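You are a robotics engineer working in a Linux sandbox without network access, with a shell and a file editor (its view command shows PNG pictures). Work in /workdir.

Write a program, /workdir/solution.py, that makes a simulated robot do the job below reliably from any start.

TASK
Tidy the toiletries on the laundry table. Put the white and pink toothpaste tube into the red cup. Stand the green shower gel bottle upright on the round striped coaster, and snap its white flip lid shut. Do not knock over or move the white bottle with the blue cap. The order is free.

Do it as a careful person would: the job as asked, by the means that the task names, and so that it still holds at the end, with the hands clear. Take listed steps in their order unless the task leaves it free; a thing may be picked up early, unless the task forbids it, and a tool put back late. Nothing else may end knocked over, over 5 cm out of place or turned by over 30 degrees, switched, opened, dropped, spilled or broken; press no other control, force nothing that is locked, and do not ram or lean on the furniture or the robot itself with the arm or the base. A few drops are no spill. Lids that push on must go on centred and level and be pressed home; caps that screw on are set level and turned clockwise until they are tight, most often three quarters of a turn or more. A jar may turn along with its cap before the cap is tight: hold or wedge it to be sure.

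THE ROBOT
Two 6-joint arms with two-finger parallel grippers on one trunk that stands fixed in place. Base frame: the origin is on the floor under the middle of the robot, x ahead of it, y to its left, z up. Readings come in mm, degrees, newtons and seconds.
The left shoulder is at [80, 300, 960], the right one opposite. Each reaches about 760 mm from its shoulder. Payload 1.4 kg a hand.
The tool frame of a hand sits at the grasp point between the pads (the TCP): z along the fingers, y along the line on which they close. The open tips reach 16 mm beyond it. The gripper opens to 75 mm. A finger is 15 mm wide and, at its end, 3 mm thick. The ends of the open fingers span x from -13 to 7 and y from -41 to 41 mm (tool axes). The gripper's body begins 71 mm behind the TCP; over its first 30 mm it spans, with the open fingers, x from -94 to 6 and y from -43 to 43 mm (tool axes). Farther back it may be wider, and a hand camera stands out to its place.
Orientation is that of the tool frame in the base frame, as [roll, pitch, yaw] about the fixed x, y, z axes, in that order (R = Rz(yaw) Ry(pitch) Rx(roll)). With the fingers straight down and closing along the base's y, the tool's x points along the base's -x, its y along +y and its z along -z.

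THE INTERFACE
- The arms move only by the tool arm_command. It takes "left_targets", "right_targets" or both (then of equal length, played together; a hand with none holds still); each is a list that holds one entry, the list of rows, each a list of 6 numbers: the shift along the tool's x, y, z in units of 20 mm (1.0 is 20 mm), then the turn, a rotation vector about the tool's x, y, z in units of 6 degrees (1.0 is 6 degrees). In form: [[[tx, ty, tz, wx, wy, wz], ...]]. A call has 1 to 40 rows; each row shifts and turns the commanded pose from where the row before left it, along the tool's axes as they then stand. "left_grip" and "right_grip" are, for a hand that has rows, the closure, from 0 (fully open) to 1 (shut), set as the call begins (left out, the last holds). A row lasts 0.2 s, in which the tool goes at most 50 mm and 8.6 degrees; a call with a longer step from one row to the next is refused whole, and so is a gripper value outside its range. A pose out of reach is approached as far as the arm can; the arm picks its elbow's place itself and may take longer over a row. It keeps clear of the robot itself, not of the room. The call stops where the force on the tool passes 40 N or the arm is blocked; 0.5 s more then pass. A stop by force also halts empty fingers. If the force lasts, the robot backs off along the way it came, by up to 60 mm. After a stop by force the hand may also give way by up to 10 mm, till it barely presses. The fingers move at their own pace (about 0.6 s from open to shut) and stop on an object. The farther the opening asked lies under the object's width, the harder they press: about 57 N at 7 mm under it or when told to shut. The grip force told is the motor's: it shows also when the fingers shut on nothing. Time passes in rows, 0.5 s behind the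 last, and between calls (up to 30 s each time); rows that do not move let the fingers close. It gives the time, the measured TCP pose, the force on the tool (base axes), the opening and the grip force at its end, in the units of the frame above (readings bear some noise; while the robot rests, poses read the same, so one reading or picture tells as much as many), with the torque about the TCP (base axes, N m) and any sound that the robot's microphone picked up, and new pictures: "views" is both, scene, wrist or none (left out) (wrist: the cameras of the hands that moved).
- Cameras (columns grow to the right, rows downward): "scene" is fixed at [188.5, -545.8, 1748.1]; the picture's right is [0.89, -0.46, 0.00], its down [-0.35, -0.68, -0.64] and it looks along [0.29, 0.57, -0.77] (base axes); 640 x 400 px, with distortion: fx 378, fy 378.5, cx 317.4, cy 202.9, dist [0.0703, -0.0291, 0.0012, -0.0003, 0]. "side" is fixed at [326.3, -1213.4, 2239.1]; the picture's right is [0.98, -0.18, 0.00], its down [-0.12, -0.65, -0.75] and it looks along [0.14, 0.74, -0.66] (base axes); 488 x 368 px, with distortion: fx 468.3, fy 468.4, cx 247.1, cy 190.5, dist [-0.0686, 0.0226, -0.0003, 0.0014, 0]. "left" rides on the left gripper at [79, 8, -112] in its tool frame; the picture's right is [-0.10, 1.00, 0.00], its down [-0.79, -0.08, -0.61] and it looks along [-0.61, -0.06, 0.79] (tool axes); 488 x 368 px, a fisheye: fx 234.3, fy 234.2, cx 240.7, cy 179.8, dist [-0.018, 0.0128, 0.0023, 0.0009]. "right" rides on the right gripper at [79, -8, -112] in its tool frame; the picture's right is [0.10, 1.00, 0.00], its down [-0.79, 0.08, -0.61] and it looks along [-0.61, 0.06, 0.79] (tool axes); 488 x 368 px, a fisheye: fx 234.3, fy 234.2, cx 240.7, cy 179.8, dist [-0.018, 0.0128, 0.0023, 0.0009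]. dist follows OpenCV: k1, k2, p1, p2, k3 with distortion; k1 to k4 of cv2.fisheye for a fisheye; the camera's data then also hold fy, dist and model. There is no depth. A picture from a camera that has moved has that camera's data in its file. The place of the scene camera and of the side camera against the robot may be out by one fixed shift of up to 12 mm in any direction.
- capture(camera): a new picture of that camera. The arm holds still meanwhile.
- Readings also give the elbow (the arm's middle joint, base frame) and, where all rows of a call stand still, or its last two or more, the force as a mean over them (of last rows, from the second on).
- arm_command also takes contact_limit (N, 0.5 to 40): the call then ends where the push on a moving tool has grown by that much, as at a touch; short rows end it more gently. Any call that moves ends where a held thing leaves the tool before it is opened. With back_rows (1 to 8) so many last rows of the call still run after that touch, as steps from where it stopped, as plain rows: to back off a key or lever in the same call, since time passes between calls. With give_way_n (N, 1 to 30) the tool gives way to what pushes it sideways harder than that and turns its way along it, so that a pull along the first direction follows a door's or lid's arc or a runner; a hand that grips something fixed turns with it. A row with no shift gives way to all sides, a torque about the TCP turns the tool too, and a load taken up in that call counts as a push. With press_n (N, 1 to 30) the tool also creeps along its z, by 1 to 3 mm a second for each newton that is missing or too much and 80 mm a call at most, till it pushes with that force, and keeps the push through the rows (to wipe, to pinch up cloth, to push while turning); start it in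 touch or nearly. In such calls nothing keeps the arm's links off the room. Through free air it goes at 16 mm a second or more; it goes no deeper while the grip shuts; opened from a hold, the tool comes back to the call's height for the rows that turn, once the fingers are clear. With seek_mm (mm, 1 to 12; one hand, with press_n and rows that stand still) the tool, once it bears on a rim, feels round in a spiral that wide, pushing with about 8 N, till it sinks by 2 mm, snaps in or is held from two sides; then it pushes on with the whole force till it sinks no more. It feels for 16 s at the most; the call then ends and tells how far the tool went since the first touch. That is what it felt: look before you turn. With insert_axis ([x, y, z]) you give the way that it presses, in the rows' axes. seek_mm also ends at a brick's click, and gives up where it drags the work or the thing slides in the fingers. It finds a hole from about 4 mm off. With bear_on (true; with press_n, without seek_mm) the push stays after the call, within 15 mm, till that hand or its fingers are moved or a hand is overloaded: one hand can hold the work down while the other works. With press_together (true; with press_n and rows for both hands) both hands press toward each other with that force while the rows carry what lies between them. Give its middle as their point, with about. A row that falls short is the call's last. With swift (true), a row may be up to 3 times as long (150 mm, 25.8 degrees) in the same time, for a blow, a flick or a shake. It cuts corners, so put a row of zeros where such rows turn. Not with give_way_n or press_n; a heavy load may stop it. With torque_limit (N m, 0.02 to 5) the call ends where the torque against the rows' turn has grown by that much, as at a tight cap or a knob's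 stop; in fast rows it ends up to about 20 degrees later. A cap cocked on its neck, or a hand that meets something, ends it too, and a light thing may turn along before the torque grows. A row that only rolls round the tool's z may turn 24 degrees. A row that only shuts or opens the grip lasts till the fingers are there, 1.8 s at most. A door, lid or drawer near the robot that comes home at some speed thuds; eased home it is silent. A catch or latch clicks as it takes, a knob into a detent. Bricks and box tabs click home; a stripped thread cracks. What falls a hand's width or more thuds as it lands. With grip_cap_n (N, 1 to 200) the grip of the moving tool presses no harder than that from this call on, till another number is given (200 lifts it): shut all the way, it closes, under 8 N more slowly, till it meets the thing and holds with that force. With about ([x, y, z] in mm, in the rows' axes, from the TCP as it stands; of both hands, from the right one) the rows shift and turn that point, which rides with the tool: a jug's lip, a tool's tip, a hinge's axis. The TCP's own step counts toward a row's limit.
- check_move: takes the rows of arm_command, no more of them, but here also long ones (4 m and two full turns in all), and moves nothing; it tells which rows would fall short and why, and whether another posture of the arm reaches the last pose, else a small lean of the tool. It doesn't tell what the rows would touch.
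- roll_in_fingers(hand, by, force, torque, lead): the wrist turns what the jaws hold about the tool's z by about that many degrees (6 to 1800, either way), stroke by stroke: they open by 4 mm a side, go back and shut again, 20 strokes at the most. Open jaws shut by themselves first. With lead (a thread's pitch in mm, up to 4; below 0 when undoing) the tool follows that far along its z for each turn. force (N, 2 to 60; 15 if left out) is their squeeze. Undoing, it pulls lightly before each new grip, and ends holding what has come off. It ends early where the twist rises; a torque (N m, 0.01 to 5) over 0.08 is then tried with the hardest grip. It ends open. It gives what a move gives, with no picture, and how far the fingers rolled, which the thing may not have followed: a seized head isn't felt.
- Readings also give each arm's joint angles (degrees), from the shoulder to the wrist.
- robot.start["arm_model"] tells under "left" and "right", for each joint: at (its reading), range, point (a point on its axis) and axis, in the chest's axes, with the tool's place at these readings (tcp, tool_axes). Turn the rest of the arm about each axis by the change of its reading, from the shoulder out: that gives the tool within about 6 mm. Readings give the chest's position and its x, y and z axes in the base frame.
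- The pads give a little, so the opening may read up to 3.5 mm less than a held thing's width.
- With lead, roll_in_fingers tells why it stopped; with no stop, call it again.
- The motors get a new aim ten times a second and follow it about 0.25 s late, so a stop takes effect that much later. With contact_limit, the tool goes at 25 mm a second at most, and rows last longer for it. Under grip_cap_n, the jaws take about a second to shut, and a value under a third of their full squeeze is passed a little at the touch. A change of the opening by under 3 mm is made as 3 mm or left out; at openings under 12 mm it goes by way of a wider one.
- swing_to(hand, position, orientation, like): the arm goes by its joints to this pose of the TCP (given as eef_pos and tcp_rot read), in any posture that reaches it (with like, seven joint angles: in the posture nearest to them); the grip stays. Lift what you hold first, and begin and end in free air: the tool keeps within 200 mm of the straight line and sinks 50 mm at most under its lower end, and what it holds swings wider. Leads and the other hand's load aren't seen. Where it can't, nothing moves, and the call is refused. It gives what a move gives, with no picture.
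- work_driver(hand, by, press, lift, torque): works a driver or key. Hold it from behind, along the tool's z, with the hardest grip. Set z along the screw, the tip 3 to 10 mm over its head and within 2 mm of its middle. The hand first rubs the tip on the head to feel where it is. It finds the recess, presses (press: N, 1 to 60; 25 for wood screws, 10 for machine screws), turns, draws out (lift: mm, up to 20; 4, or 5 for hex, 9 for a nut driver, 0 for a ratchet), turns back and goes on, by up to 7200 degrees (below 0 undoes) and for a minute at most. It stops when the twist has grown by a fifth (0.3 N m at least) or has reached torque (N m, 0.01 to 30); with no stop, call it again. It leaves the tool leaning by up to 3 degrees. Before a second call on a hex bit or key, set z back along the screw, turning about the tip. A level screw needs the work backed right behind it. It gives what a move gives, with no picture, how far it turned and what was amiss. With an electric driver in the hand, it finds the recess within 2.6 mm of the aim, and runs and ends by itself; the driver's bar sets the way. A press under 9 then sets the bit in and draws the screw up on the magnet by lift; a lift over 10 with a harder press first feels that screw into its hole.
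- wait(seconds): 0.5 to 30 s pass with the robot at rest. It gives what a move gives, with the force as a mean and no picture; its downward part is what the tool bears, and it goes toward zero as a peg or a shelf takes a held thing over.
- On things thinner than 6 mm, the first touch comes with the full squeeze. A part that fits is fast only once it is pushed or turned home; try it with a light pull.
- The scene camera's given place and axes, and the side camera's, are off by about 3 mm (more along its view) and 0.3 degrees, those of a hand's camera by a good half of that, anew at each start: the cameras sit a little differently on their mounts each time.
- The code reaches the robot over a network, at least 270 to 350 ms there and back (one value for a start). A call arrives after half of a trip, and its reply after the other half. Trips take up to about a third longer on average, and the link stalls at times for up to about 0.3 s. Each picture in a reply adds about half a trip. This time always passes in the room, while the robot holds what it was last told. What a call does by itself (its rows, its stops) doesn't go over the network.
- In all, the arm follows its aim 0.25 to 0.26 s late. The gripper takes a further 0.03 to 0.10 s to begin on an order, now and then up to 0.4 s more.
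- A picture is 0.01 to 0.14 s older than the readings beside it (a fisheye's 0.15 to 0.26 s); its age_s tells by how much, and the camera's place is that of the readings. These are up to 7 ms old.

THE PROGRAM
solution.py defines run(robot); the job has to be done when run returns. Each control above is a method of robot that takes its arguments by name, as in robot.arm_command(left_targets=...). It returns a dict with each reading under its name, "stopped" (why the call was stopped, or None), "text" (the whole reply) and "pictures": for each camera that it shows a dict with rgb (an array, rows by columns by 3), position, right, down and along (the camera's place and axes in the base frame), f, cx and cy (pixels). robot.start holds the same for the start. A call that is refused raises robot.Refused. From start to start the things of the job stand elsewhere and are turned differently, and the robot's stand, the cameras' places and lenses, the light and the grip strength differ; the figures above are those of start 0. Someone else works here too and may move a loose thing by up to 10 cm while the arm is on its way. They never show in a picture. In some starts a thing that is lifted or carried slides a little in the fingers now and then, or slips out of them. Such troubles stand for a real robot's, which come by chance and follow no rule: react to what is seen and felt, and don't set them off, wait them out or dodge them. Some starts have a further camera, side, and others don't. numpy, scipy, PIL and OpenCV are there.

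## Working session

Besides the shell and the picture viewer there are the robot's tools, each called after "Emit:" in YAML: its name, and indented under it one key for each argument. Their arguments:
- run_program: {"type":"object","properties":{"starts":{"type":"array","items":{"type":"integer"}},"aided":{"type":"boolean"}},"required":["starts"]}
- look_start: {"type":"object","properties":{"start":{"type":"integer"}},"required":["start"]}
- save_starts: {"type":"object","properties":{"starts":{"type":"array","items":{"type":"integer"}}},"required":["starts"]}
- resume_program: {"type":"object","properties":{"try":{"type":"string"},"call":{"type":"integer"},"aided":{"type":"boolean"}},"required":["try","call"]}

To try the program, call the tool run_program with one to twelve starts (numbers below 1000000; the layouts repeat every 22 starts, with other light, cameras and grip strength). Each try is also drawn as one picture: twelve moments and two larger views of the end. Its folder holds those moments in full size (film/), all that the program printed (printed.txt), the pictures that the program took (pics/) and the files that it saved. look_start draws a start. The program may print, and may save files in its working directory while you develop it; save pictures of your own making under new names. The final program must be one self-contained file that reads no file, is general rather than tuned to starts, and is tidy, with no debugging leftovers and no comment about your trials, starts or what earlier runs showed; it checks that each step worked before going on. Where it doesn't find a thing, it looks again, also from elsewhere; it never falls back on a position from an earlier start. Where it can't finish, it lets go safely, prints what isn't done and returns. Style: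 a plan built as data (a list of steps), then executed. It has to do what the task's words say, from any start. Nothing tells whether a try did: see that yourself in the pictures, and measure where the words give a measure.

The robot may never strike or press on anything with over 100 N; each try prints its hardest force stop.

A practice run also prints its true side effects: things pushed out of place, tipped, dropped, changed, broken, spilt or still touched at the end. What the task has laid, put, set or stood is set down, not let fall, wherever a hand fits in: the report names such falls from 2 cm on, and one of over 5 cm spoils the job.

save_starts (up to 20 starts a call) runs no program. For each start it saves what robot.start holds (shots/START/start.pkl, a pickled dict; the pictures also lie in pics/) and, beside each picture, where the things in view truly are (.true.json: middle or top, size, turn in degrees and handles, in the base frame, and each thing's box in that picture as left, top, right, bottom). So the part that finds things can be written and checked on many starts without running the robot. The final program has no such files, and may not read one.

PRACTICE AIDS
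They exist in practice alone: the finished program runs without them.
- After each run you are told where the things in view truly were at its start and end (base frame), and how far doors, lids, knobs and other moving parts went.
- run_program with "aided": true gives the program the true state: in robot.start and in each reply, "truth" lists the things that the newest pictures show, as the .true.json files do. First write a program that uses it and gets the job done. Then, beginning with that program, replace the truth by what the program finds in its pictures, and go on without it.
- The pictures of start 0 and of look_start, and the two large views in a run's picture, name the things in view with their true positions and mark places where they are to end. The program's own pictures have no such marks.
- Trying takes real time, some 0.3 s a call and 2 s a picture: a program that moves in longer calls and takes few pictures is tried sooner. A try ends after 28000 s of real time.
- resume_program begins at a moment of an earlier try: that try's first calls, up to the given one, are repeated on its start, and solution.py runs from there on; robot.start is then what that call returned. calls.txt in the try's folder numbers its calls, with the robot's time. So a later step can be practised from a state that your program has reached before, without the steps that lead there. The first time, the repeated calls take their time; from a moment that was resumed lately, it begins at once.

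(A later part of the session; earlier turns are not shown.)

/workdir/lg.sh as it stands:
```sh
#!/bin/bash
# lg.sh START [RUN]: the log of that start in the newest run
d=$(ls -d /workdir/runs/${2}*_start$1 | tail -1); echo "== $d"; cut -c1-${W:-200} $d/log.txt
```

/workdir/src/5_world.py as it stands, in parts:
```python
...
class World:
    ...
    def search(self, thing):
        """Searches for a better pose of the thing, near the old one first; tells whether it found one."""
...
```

```bash
cd /workdir && cat > sh.sh <<'E'
#!/bin/bash
# sh.sh START [RUN]: compact log (held thing only)
d=$(ls -d /workdir/runs/${2}*_start$1 | tail -1)
python3 - $d <<'P'
import sys,re
last=None
for l in open(sys.argv[1]+'/log.txt'):
    l=l.rstrip()
    if ' settle ' in l and 'stopped' not in l or ' let_go n0' in l: continue
    if l.startswith('LOOK'):
        p=l.split(' | '); keep=[q for q in p[1:6] if q[:3] in('bot','tub') and not re.search(r'^\w+ (-?[0-4] ){3}l[0-2]/[0-2]$',q) or re.search(r'[!]|LOST|@',q) or max([abs(int(x)) for x in re.findall(r' (-?\d+)',q)[:3]]+[0])>6]
        print(p[0].split(' #')[0].replace('LOOK','L'),*keep,sep=' | ')
    else:
        l=re.sub(r' t\d+| n\d+| e \[[^\]]*\] [\d.]+| Fz \S+| lid \S+|; the commanded.*|stopped in row \d+ \(\w+ hand\)','',l); print(re.sub(r' +',' ',l)[:130])
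P
E
chmod +x sh.sh; ./sh.sh 15 | sed -n '/KNOCK bottle/,$p' | head -120
```

```text
KNOCK bottle toward 147 f 0.55 1
 l#63 travel [ 568 196 1078] lift 2 op 38.6 45.4 B[558, 198, 1014] y-79 tilt 1
 l#64 set_down [ 516 229 1066] lift 2 op 38.6 45.5 B[530, 214, 1002] y-81 tilt 23
 l#66 set_down [ 479 261 1082] lift 2 op 74.9 0.1 B[442, 152, 921] y59 tilt 90
 l#69 recover [ 477 260 1079] lift 0 op 0.0 33.2
L11 | bot 3 2 0 l90/90
 l#73 travel [ 257 303 1128] lift 0 op 0.0 33.5
L12 | bot 4 2 0 l90/90
 l#78 travel [ 300 258 1057] lift 0 op 74.9 0.0
L13 | bot 3 2 0 l90/90
 l#82 travel [349 212 971] lift 0 op 74.9 0.0
L14 | bot 3 2 0 l90/90
 l#88 take_up [364 201 944] lift 0 op 74.9 0.1
 l#89 take_up [376 196 922] lift 0 op 74.9 0.1
 l#91 take_up [375 195 941] lift 2 op 38.2 45.6 B[441, 152, 938] y60 tilt 89
L15 | bot 2 1 1 l89/89
L16 | bot 2 0 2 l89/89
L17 | bot 3 3 -0 l88/89
L18 | bot 3 4 -1 l87/89
 l#108 travel [ 474 143 1079] lift 2 op 38.2 46.0 B[487, 108, 1005] y-20 tilt 27
L19 | bot? 3 1 1 l28/27
 l#114 travel [ 507 69 1086] lift 2 op 37.8 45.1 B[503, 71, 1000] y-52 tilt 2
L20 | bot? 4 3 -3 l2/2
L21 | bot? 5 5 -5 l2/2
 l#125 travel [ 505 75 1079] lift 2 op 37.8 44.5 B[500, 73, 998] y-50 tilt 1
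L22 | bot? 6 6 -7 l1/1
 l#133 set_down [ 503 75 1081] lift 2 op 37.8 44.7 B[500, 74, 999] y-51 tilt 1
 l#137 set_down [ 500 74 1068] lift 0 op 37.8 44.6 B[496, 74, 988] y-51 tilt 1
 l#140 let_go [ 454 45 1109] lift 0 op 74.9 0.0
L23
 l#144 travel [ 449 76 1115] lift 0 op 74.9 0.1
L24
 l#148 travel [ 447 83 1077] lift 0 op 74.9 0.0
L25
 l#153 take_up [ 480 77 1063] lift 0 op 74.9 0.0
 l#155 take_up [ 504 73 1054] lift 0 op 74.9 0.0
 l#157 take_up [ 506 73 1089] lift 2 op 34.3 43.1 B[487, 77, 988] y-57 tilt 1
L26
 l#162 travel [ 512 75 1112] lift 0 op 0.0 33.7 B[488, 80, 988] y-58 tilt 0 : the held thing left the tool
 l#164 recover [ 512 75 1112] lift 0 op 0.0 33.4
L27
 l#168 travel [ 261 303 1129] lift 0 op 0.0 33.5
L28
 l#173 travel [ 370 166 1101] lift 0 op 74.9 0.1
L29
 l#177 travel [ 438 91 1075] lift 0 op 74.9 0.1
L30
 l#182 take_up [ 476 84 1064] lift 0 op 74.9 0.0
 l#183 take_up [ 497 82 1054] lift 0 op 74.9 0.2
 l#186 take_up [ 505 78 1088] lift 2 op 36.3 44.5 B[487, 76, 988] y-62 tilt 1
L31
 l#191 travel [ 501 74 1090] lift 2 op 36.3 45.0 B[485, 77, 990] y-59 tilt 0
L32
 l#198 set_down [ 500 77 1092] lift 2 op 36.3 44.1 B[483, 77, 992] y-59 tilt 0
 l#199 set_down [ 500 76 1085] lift 0 op 36.3 44.7 B[483, 77, 988] y-59 tilt 0
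 l#202 let_go [ 440 83 1114] lift 0 op 74.9 0.0
L33
 l#206 travel [ 435 78 1080] lift 0 op 74.9 0.0
L34
 l#210 take_up [ 471 78 1064] lift 0 op 74.9 0.1
 l#211 take_up [ 494 78 1055] lift 0 op 74.9 0.1
 l#213 take_up [ 495 77 1077] lift 2 op 37.1 44.5 B[482, 77, 1006] y-59 tilt 2
L35
 l#218 travel [ 560 212 1106] lift 0 op 0.0 43.6 B[519, 157, 988] y-52 tilt 0 : the held thing left the tool
 l#220 recover [ 560 212 1106] lift 0 op 0.0 43.8
L36
 l#224 travel [ 259 302 1130] lift 0 op 0.0 43.8
L37
 l#229 travel [ 384 214 1101] lift 0 op 74.9 0.2
L38
 l#233 travel [ 469 159 1078] lift 0 op 74.9 0.1
L39
 l#239 take_up [ 507 160 1063] lift 0 op 74.9 0.1
 l#240 take_up [ 529 159 1053] lift 0 op 74.9 0.1
 l#243 take_up [ 532 159 1075] lift 2 op 36.7 44.9 B[517, 156, 1005] y-52 tilt 2
L40 | tub 5 1 1 l1/0
 l#248 travel [ 567 240 1080] lift 2 op 36.7 45.8 B[554, 236, 1014] y-39 tilt 1
L41 | tub 5 1 1 l1/0
 l#253 travel [ 608 336 1088] lift 2 op 36.7 45.4 B[597, 329, 1022] y-23 tilt 0
L42 | tub 5 1 1 l1/0
 l#260 set_down [ 610 335 1067] lift 2 op 36.7 45.6 B[597, 328, 1000] y-23 tilt 1
 l#263 set_down [ 610 334 1061] lift 0 op 36.7 45.1 B[598, 328, 996] y-23 tilt 1
 l#266 let_go [ 559 305 1090] lift 0 op 74.5 0.0
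L43 | tub 5 1 1 l1/0
 l#270 travel [ 454 46 1044] lift 0 op 74.5 0.1
L44 | tub 5 1 1 l1/0
 l#274 travel [ 424 -36 1035] lift 0 op 74.5 0.0
L45 | tub 5 1 1 l1/0
 l#279 take_up [ 430 -76 1030] lift 0 op 74.5 0.1
 l#280 take_up [ 436 -100 1026] lift 0 op 74.5 0.1
 l#282 take_up [ 438 -101 1039] lift 1 op 14.8 10.8 T[432, -101, 994] y-81 tilt 1
L46
KNOCK tube toward 275 f 0.24 0
 l#287 travel [ 507 -91 1043] lift 1 op 14.8 11.1 T[500, -93, 1001] y-80 tilt 1
 l#288 set_down [ 514 -146 1057] lift 1 op 14.8 11.2 T[502, -128, 984] y-80 tilt 11
 l#290 set_down [ 504 -101 1061] lift 1 op 74.9 0.1 T[499, -110, 982] y-82 tilt 0
L47 | tub 7 10 3 l11/1
 l#296 travel [ 553 -56 1120] lift 0 op 0.8 0.1 T[523, -96, 983] y-71 tilt 0 : the held thing left the tool
 l#298 recover [ 553 -56 1120] lift 0 op 0.8 0.0
L48 | bot? 3 2 -1 l0/0 | tub 5 2 0 l0/0
 l#302 travel [ 258 303 1130] lift 0 op 0.8 0.0
L49 | tub 5 1 0 l0/0
 l#307 travel [ 442 55 1056] lift 0 op 74.9 0.1
L50 | tub 5 1 1 l0/0
 l#311 travel [ 503 -33 1038] lift 0 op 74.9 0.1
L51 | tub 5 1 1 l0/0
 l#316 take_up [ 518 -70 1032] lift 0 op 74.9 0.1
 l#318 take_up [ 527 -94 1027] lift 0 op 74.9 0.1
 l#321 take_up [ 528 -93 1039] lift 1 op 14.8 14.0 T[521, -96, 994] y-71 tilt 1
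L52 | tub 5 2 -0 l1/1
 l#326 travel [ 614 -43 1104] lift 1 op 14.8 12.9 T[612, -50, 1063] y-40 tilt 6
L53 | tub 5 2 -1 l6/6
 l#331 travel [ 697 -51 1161] lift 1 op 14.8 13.2 T[694, -58, 1073] y-29 tilt 5
L54 | tub 7 2 -0 l7/7
 l#338 settle [ 704 -55 1112] lift 0 op 14.8 12.9 T[698, -56, 1068] y-29 tilt 4 stops so far: 1 / : the arm was blocked
L55 | tub 6 2 1 l4/4
 l#343 travel [ 705 -54 1139] lift 1 op 14.8 13.2 T[702, -60, 1095] y-29 tilt 9 stops so far: 1
L56 | tub 6 1 0 l7/7
 l#348 settle [ 704 -55 1126] lift 0 op 14.8 12.8 T[699, -57, 1083] y-29 tilt 6 stops so far: 3 / : the arm was blocked
L57 | tub 6 1 1 l6/6
```

```bash
cd /workdir && ./sh.sh 15 | sed -n '/^L57/,$p' | head -40; echo ======; ./sh.sh 20 | sed -n '/KNOCK bottle/,$p' | grep -v '^L[0-9]*$' | head -60;  echo ======; ./sh.sh 13 | sed -n '/KNOCK bottle/,$p' | grep -v '^L[0-9]*$' | head -50
```

```text
L57 | tub 6 1 1 l6/6
 l#353 travel [ 704 -54 1115] lift 0 op 14.8 12.6 T[702, -58, 1072] y-29 tilt 6 stops so far: 4 / : the arm was blocked
L58 | tub 6 1 1 l4/4
 l#358 travel [ 568 -15 1104] lift 1 op 14.4 11.6 T[580, -23, 1077] y-28 tilt 15 stops so far: 5
L59 | tub 5 1 0 l12/12
 l#363 travel [ 596 -25 1056] lift 1 op 14.4 12.0 T[589, -28, 1012] y-32 tilt 1 stops so far: 5
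L60 | tub 5 2 -1 l2/2
 l#371 set_down [ 600 -27 1040] lift 1 op 14.4 11.5 T[595, -28, 995] y-31 tilt 1 stops so far: 5
 l#373 set_down [ 600 -28 1027] lift 0 op 14.4 12.1 T[595, -29, 983] y-31 tilt 0 stops so far: 5
 l#376 let_go [ 551 2 1049] lift 0 op 54.6 0.0 stops so far: 5
L61 | tub 5 1 0 l1/0
 l#380 travel [ 549 0 1040] lift 0 op 74.5 0.2 stops so far: 5
L62 | tub 5 1 1 l1/0
 l#384 travel [ 548 2 1036] lift 0 op 74.5 0.1 stops so far: 5
L63 | tub 5 1 1 l1/0
 l#391 take_up [ 581 -18 1035] lift 0 op 74.5 0.0 stops so far: 5
 l#395 take_up [ 602 -29 1033] lift 0 op 74.5 0.0 stops so far: 5
 l#400 take_up [ 601 -28 1034] lift 0 op 13.3 10.2 T[592, -29, 985] y-31 tilt 3 stops so far: 6 / : the arm was blocked
L64 | tub 5 0 0 l2/3
 l#405 travel [ 698 -51 1166] lift 1 op 13.3 10.1 T[695, -58, 1071] y-19 tilt 5 stops so far: 6
L65 | tub 7 3 -2 l10/10
 l#410 travel [ 705 -54 1149] lift 1 op 13.3 9.0 T[697, -57, 1095] y-20 tilt 8 stops so far: 6
L66 | cle 7 3 -0 | tub 8 4 -3 l9/9
 l#417 set_down [ 720 -64 1054] lift 0 op 13.3 9.2 T[717, -69, 1006] y-21 tilt 7 stops so far: 7 / : the arm was blocked
L67 | tub 7 4 -5 l5/7
L68 | tub 8 4 -5 l5/7
L69 | tub 8 3 -5 l5/7
L70 | tub 7 3 -5 l5/7
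 l#434 carry [ 718 -65 1039] lift 0 op 13.3 10.0 T[714, -67, 989] y-20 tilt 4 stops so far: 7 / : the force on the tool changed by
 l#437 let_go [ 661 -45 1050] lift 0 op 53.4 0.1 stops so far: 7
L71 | tub 5 -0 1 l2/0
 l#441 travel [ 263 305 1117] lift 0 op 53.4 0.1 stops so far: 7
L72 | tub 5 -0 1 l1/0
======
KNOCK bottle toward 37 f 0.39 13
 l#64 travel [ 516 141 1083] lift 2 op 41.1 43.8 B[509, 140, 1013] y9 tilt 1
 l#65 set_down [ 563 179 1072] lift 2 op 41.1 44.0 B[535, 161, 1011] y6 tilt 25
 l#67 set_down [ 528 165 1076] lift 2 op 75.1 0.0 B[611, 286, 921] y2 tilt 90
 l#70 recover [ 531 164 1061] lift 0 op 0.0 33.5
L9 | bot -1 -3 0 l90/90
 l#74 travel [ 264 300 1128] lift 0 op 0.0 32.9
L10 | bot -2 -3 0 l90/90
L11 | bot -2 -3 0 l90/90
L12 | bot -2 -2 0 l90/90
L13 | bot -2 -3 0 l90/90
L14 | bot -2 -3 0 l90/90
 l#95 travel [ 543 252 1012] lift 0 op 74.8 0.1
L15 | bot -1 -2 0 l90/90
 l#99 travel [587 278 996] lift 0 op 74.8 0.2
L16 | bot -1 -2 0 l90/90
 l#104 take_up [600 285 957] lift 0 op 74.8 0.0
 l#105 take_up [607 289 936] lift 0 op 74.8 0.1
 l#110 take_up [607 288 958] lift 2 op 62.2 42.9 B[612, 285, 944] y2 tilt 90
L17 | bot -0 -2 0 l90/90
 l#115 travel [560 169 964] lift 2 op 62.2 42.1 B[562, 167, 949] y-47 tilt 82
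L18 | bot -2 -3 1 l82/82
 l#120 travel [560 173 961] lift 2 op 62.2 42.2 B[560, 165, 945] y-40 tilt 89
L19 | bot -2 -3 1 l88/88
 l#125 travel [523 102 953] lift 2 op 62.2 42.1 B[526, 99, 937] y-29 tilt 90
L20 | bot -2 -3 1 l89/89
 l#132 set_down [523 104 940] lift 2 op 62.2 42.4 B[525, 96, 925] y-30 tilt 89
 l#133 set_down [524 103 935] lift 0 op 62.2 42.5 B[526, 95, 921] y-30 tilt 90
 l#136 let_go [509 115 995] lift 0 op 75.1 0.1
L21 | bot -2 -3 1 l90/90
 l#140 travel [546 180 990] lift 0 op 75.1 0.1
L22 | bot -2 -3 0 l90/90
 l#146 take_up [557 171 960] lift 0 op 75.1 0.1
 l#150 take_up [564 167 935] lift 0 op 75.1 0.1
 l#153 take_up [562 164 957] lift 2 op 38.1 43.6 B[529, 93, 933] y-27 tilt 81
L23 | bot -2 -3 1 l82/81
 l#158 travel [ 493 202 1090] lift 2 op 38.1 43.3 B[494, 193, 1005] y-29 tilt 13
L24 | bot -2 -4 0 l14/13
 l#163 travel [ 523 248 1104] lift 2 op 38.1 43.1 B[532, 255, 1017] y-33 tilt 1
 l#169 set_down [ 521 250 1092] lift 2 op 38.1 42.6 B[530, 258, 1005] y-34 tilt 0
 l#170 set_down [ 522 250 1081] lift 0 op 38.1 43.3 B[531, 258, 996] y-34 tilt 0
 l#173 let_go [ 472 213 1102] lift 0 op 75.1 0.1
 l#177 travel [ 262 302 1128] lift 0 op 75.1 0.1
 r#178 travel [ 488 -163 1056] lift 0 op 75.1 0.0
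 r#182 travel [ 580 -110 1031] lift 0 op 75.1 0.1
 r#187 take_up [ 610 -138 1020] lift 0 op 75.1 0.1
 r#190 take_up [ 627 -152 1015] lift 0 op 75.1 0.1
 r#193 take_up [ 629 -151 1034] lift 1 op 17.3 13.2 T[631, -148, 1004] y140 tilt 1
KNOCK tube toward 251 f 0.44 3
 r#198 travel [ 645 -119 1010] lift 1 op 17.3 13.3 T[647, -120, 983] y140 tilt 4
 r#199 set_down [ 652 -143 1019] lift 1 op 17.3 13.2 T[657, -130, 993] y143 tilt 24
 r#201 set_down [ 617 -115 1051] lift 1 op 75.1 0.1 T[629, -207, 911] y164 tilt 96
 r#204 recover [ 616 -117 1050] lift 0 op 0.0 0.0
L30 | tub -3 -1 1 l97/96
 r#208 travel [ 262 -301 1128] lift 0 op 0.0 0.0
L31 | tub -3 -2 2 l96/96
L32 | tub -3 -2 2 l96/96
L33 | tub -3 -2 2 l96/96
L34 | tub -3 -2 1 l96/96
L35 | tub -3 -2 1 l96/96
======
KNOCK bottle toward 92 f 0.31 2
 l#63 travel [ 514 119 1082] lift 2 op 38.4 42.6 B[500, 116, 1010] y-133 tilt 2
 l#64 set_down [ 511 182 1072] lift 2 op 38.4 41.9 B[498, 151, 1007] y-135 tilt 23
 l#66 set_down [ 471 180 1117] lift 2 op 75.0 0.1 B[401, 197, 922] y-149 tilt 89
 l#69 recover [ 470 179 1115] lift 0 op 0.0 24.2
L10 | bot 2 3 2 l89/89
 l#73 travel [ 260 300 1130] lift 0 op 0.0 23.9
L11 | bot 3 3 1 l89/89
 l#78 travel [ 337 243 1055] lift 0 op 75.0 0.0
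L12 | bot 3 3 1 l89/89
 l#82 travel [ 360 155 1007] lift 0 op 75.0 0.0
L13 | bot 3 2 1 l89/89
 l#86 travel [377 231 979] lift 0 op 75.0 0.2
L14 | bot 3 2 1 l89/89
 l#90 take_up [391 214 947] lift 0 op 75.0 0.2
 l#91 take_up [400 205 925] lift 0 op 75.0 0.1
 l#93 take_up [399 205 945] lift 2 op 63.9 45.2 B[401, 198, 942] y-149 tilt 89
L15 | bot 4 1 1 l89/89
 l#98 travel [ 500 170 1040] lift 2 op 63.9 45.4 B[499, 165, 1032] y158 tilt 17
L16 | bot? 3 0 -3 l16/17
 l#104 travel [ 553 206 1026] lift 2 op 63.9 45.1 B[552, 202, 1015] y149 tilt 1
 l#111 set_down [ 552 206 1016] lift 2 op 63.9 45.8 B[551, 204, 1009] y149 tilt 1
 l#113 set_down [ 552 205 1003] lift 0 op 63.9 44.9 B[550, 204, 996] y149 tilt 0
 l#116 let_go [ 516 158 1040] lift 0 op 75.0 0.0
 l#120 travel [ 259 299 1131] lift 0 op 75.0 0.0
 r#121 travel [ 425 -343 1075] lift 0 op 75.0 0.1
 r#125 travel [ 514 -371 1048] lift 0 op 75.0 0.0
L20 | tub 2 5 1 l0/0
 r#129 take_up [ 542 -396 1033] lift 0 op 75.0 0.0
 r#130 take_up [ 559 -412 1024] lift 0 op 75.0 0.0
 r#133 take_up [ 563 -412 1043] lift 1 op 14.6 11.9 T[559, -414, 997] y-40 tilt 2
KNOCK tube toward 303 f 0.42 1
 r#138 travel [ 589 -311 1047] lift 1 op 14.6 11.5 T[584, -317, 1003] y-40 tilt 2
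 r#139 set_down [ 618 -357 1036] lift 1 op 14.6 11.8 T[610, -350, 990] y-41 tilt 8
 r#141 set_down [ 593 -335 1077] lift 1 op 75.0 0.0 T[607, -337, 982] y-42 tilt 0
L22 | tub 4 2 2 l11/5
 r#147 travel [ 551 -287 1177] lift 1 op 3.4 16.0 T[570, -295, 1084] y-32 tilt 6
L23 | tub 2 5 0 l6/6
 r#152 travel [ 576 -180 1182] lift 1 op 3.4 15.6 T[596, -186, 1091] y-17 tilt 5
L24 | tub 2 4 -1 l5/5
 r#160 set_down [ 594 -177 1080] lift 1 op 3.4 16.0 T[613, -181, 988] y-17 tilt 4
 r#164 set_down [ 594 -178 1079] lift 0 op 3.7 15.6 T[613, -182, 988] y-16 tilt 3
 r#167 let_go [ 538 -161 1107] lift 0 op 43.7 0.0
L25 | tub 6 4 2 l4/0
 r#171 travel [ 259 -301 1129] lift 0 op 43.7 0.1
L26 | tub 5 4 1 l2/0
```

View /workdir/runs/020_start15/film.png

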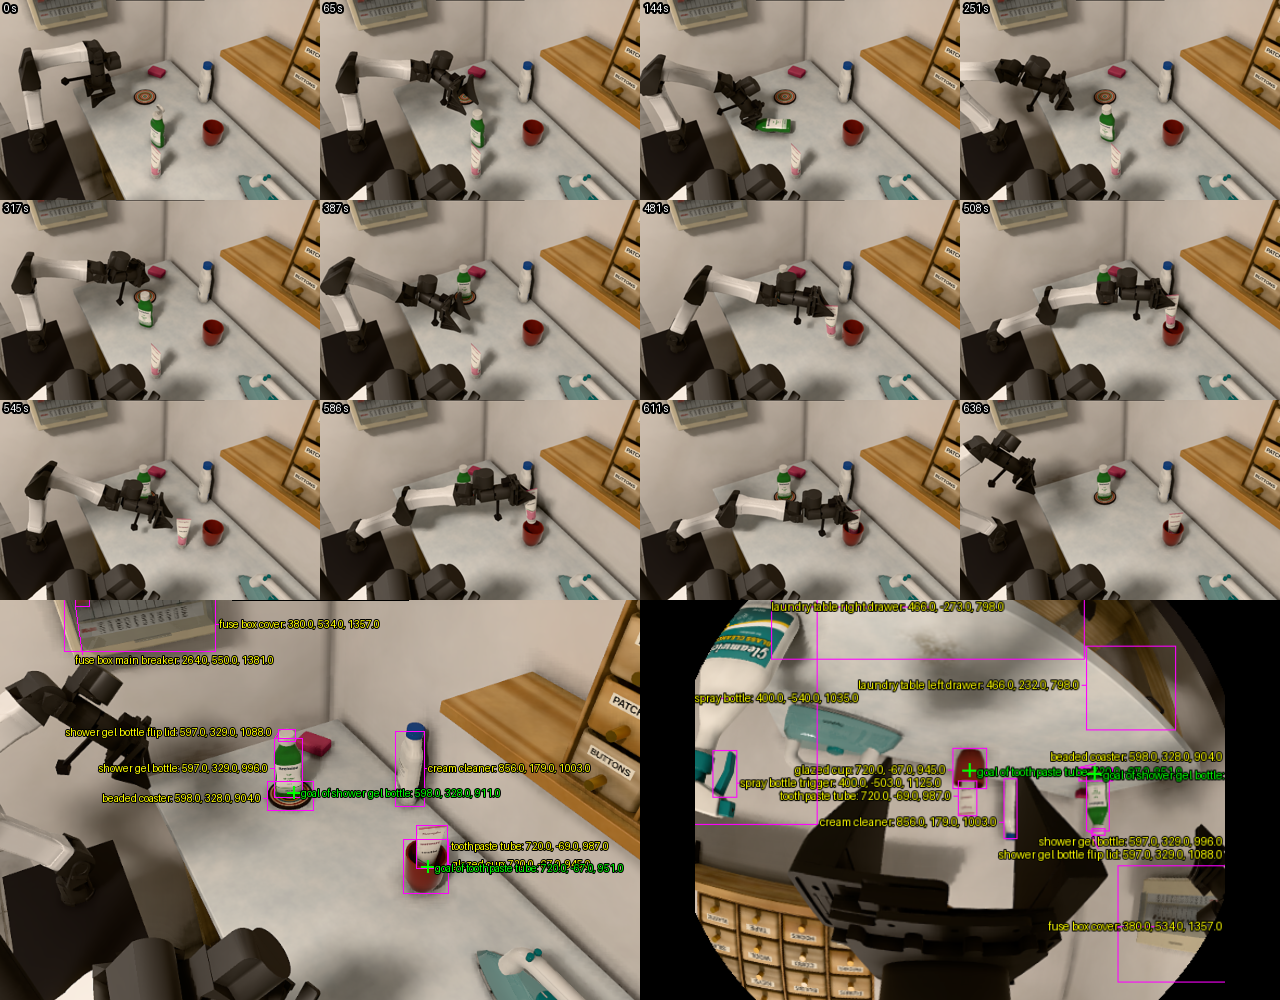

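```bash
cd /workdir && ls && wc -l src/*.py && cat mk.sh sh.sh
```

```text
cam.py
dev
ev.sh
last.sh
lg.sh
mk.sh
pics
runs
sh.sh
shots
solution.py
src
src_v1
src_v2
start0
tab.py
viz
  119 src/1_base.py
  188 src/2_things.py
  173 src/3_view.py
  206 src/4_arm.py
  244 src/5_world.py
  116 src/6_ways.py
  192 src/7_choices.py
  233 src/8_work.py
   36 src/9_plan.py
 1507 total
#!/bin/bash
# mk.sh            -> final program;   mk.sh dev/x.py -> library + experiment
cd /workdir
if [ -z "$1" ]; then cat src/[1-9]*.py > solution.py; else cat src/[1-9]*.py dev/xlib.py "$1" > solution.py; fi
python3 -c "
s=open('solution.py').read().rstrip()+'\n'; open('solution.py','w').write(s); compile(s,'solution.py','exec')"
#!/bin/bash
# sh.sh START [RUN]: compact log (held thing only)
d=$(ls -d /workdir/runs/${2}*_start$1 | tail -1)
python3 - $d <<'P'
import sys,re
last=None
for l in open(sys.argv[1]+'/log.txt'):
    l=l.rstrip()
    if ' settle ' in l and 'stopped' not in l or ' let_go n0' in l: continue
    if l.startswith('LOOK'):
        p=l.split(' | '); keep=[q for q in p[1:6] if q[:3] in('bot','tub') and not re.search(r'^\w+ (-?[0-4] ){3}l[0-2]/[0-2]$',q) or re.search(r'[!]|LOST|@',q) or max([abs(int(x)) for x in re.findall(r' (-?\d+)',q)[:3]]+[0])>6]
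        print(p[0].split(' #')[0].replace('LOOK','L'),*keep,sep=' | ')
    else:
        l=re.sub(r' t\d+| n\d+| e \[[^\]]*\] [\d.]+| Fz \S+| lid \S+|; the commanded.*|stopped in row \d+ \(\w+ hand\)','',l); print(re.sub(r' +',' ',l)[:130])
P
```

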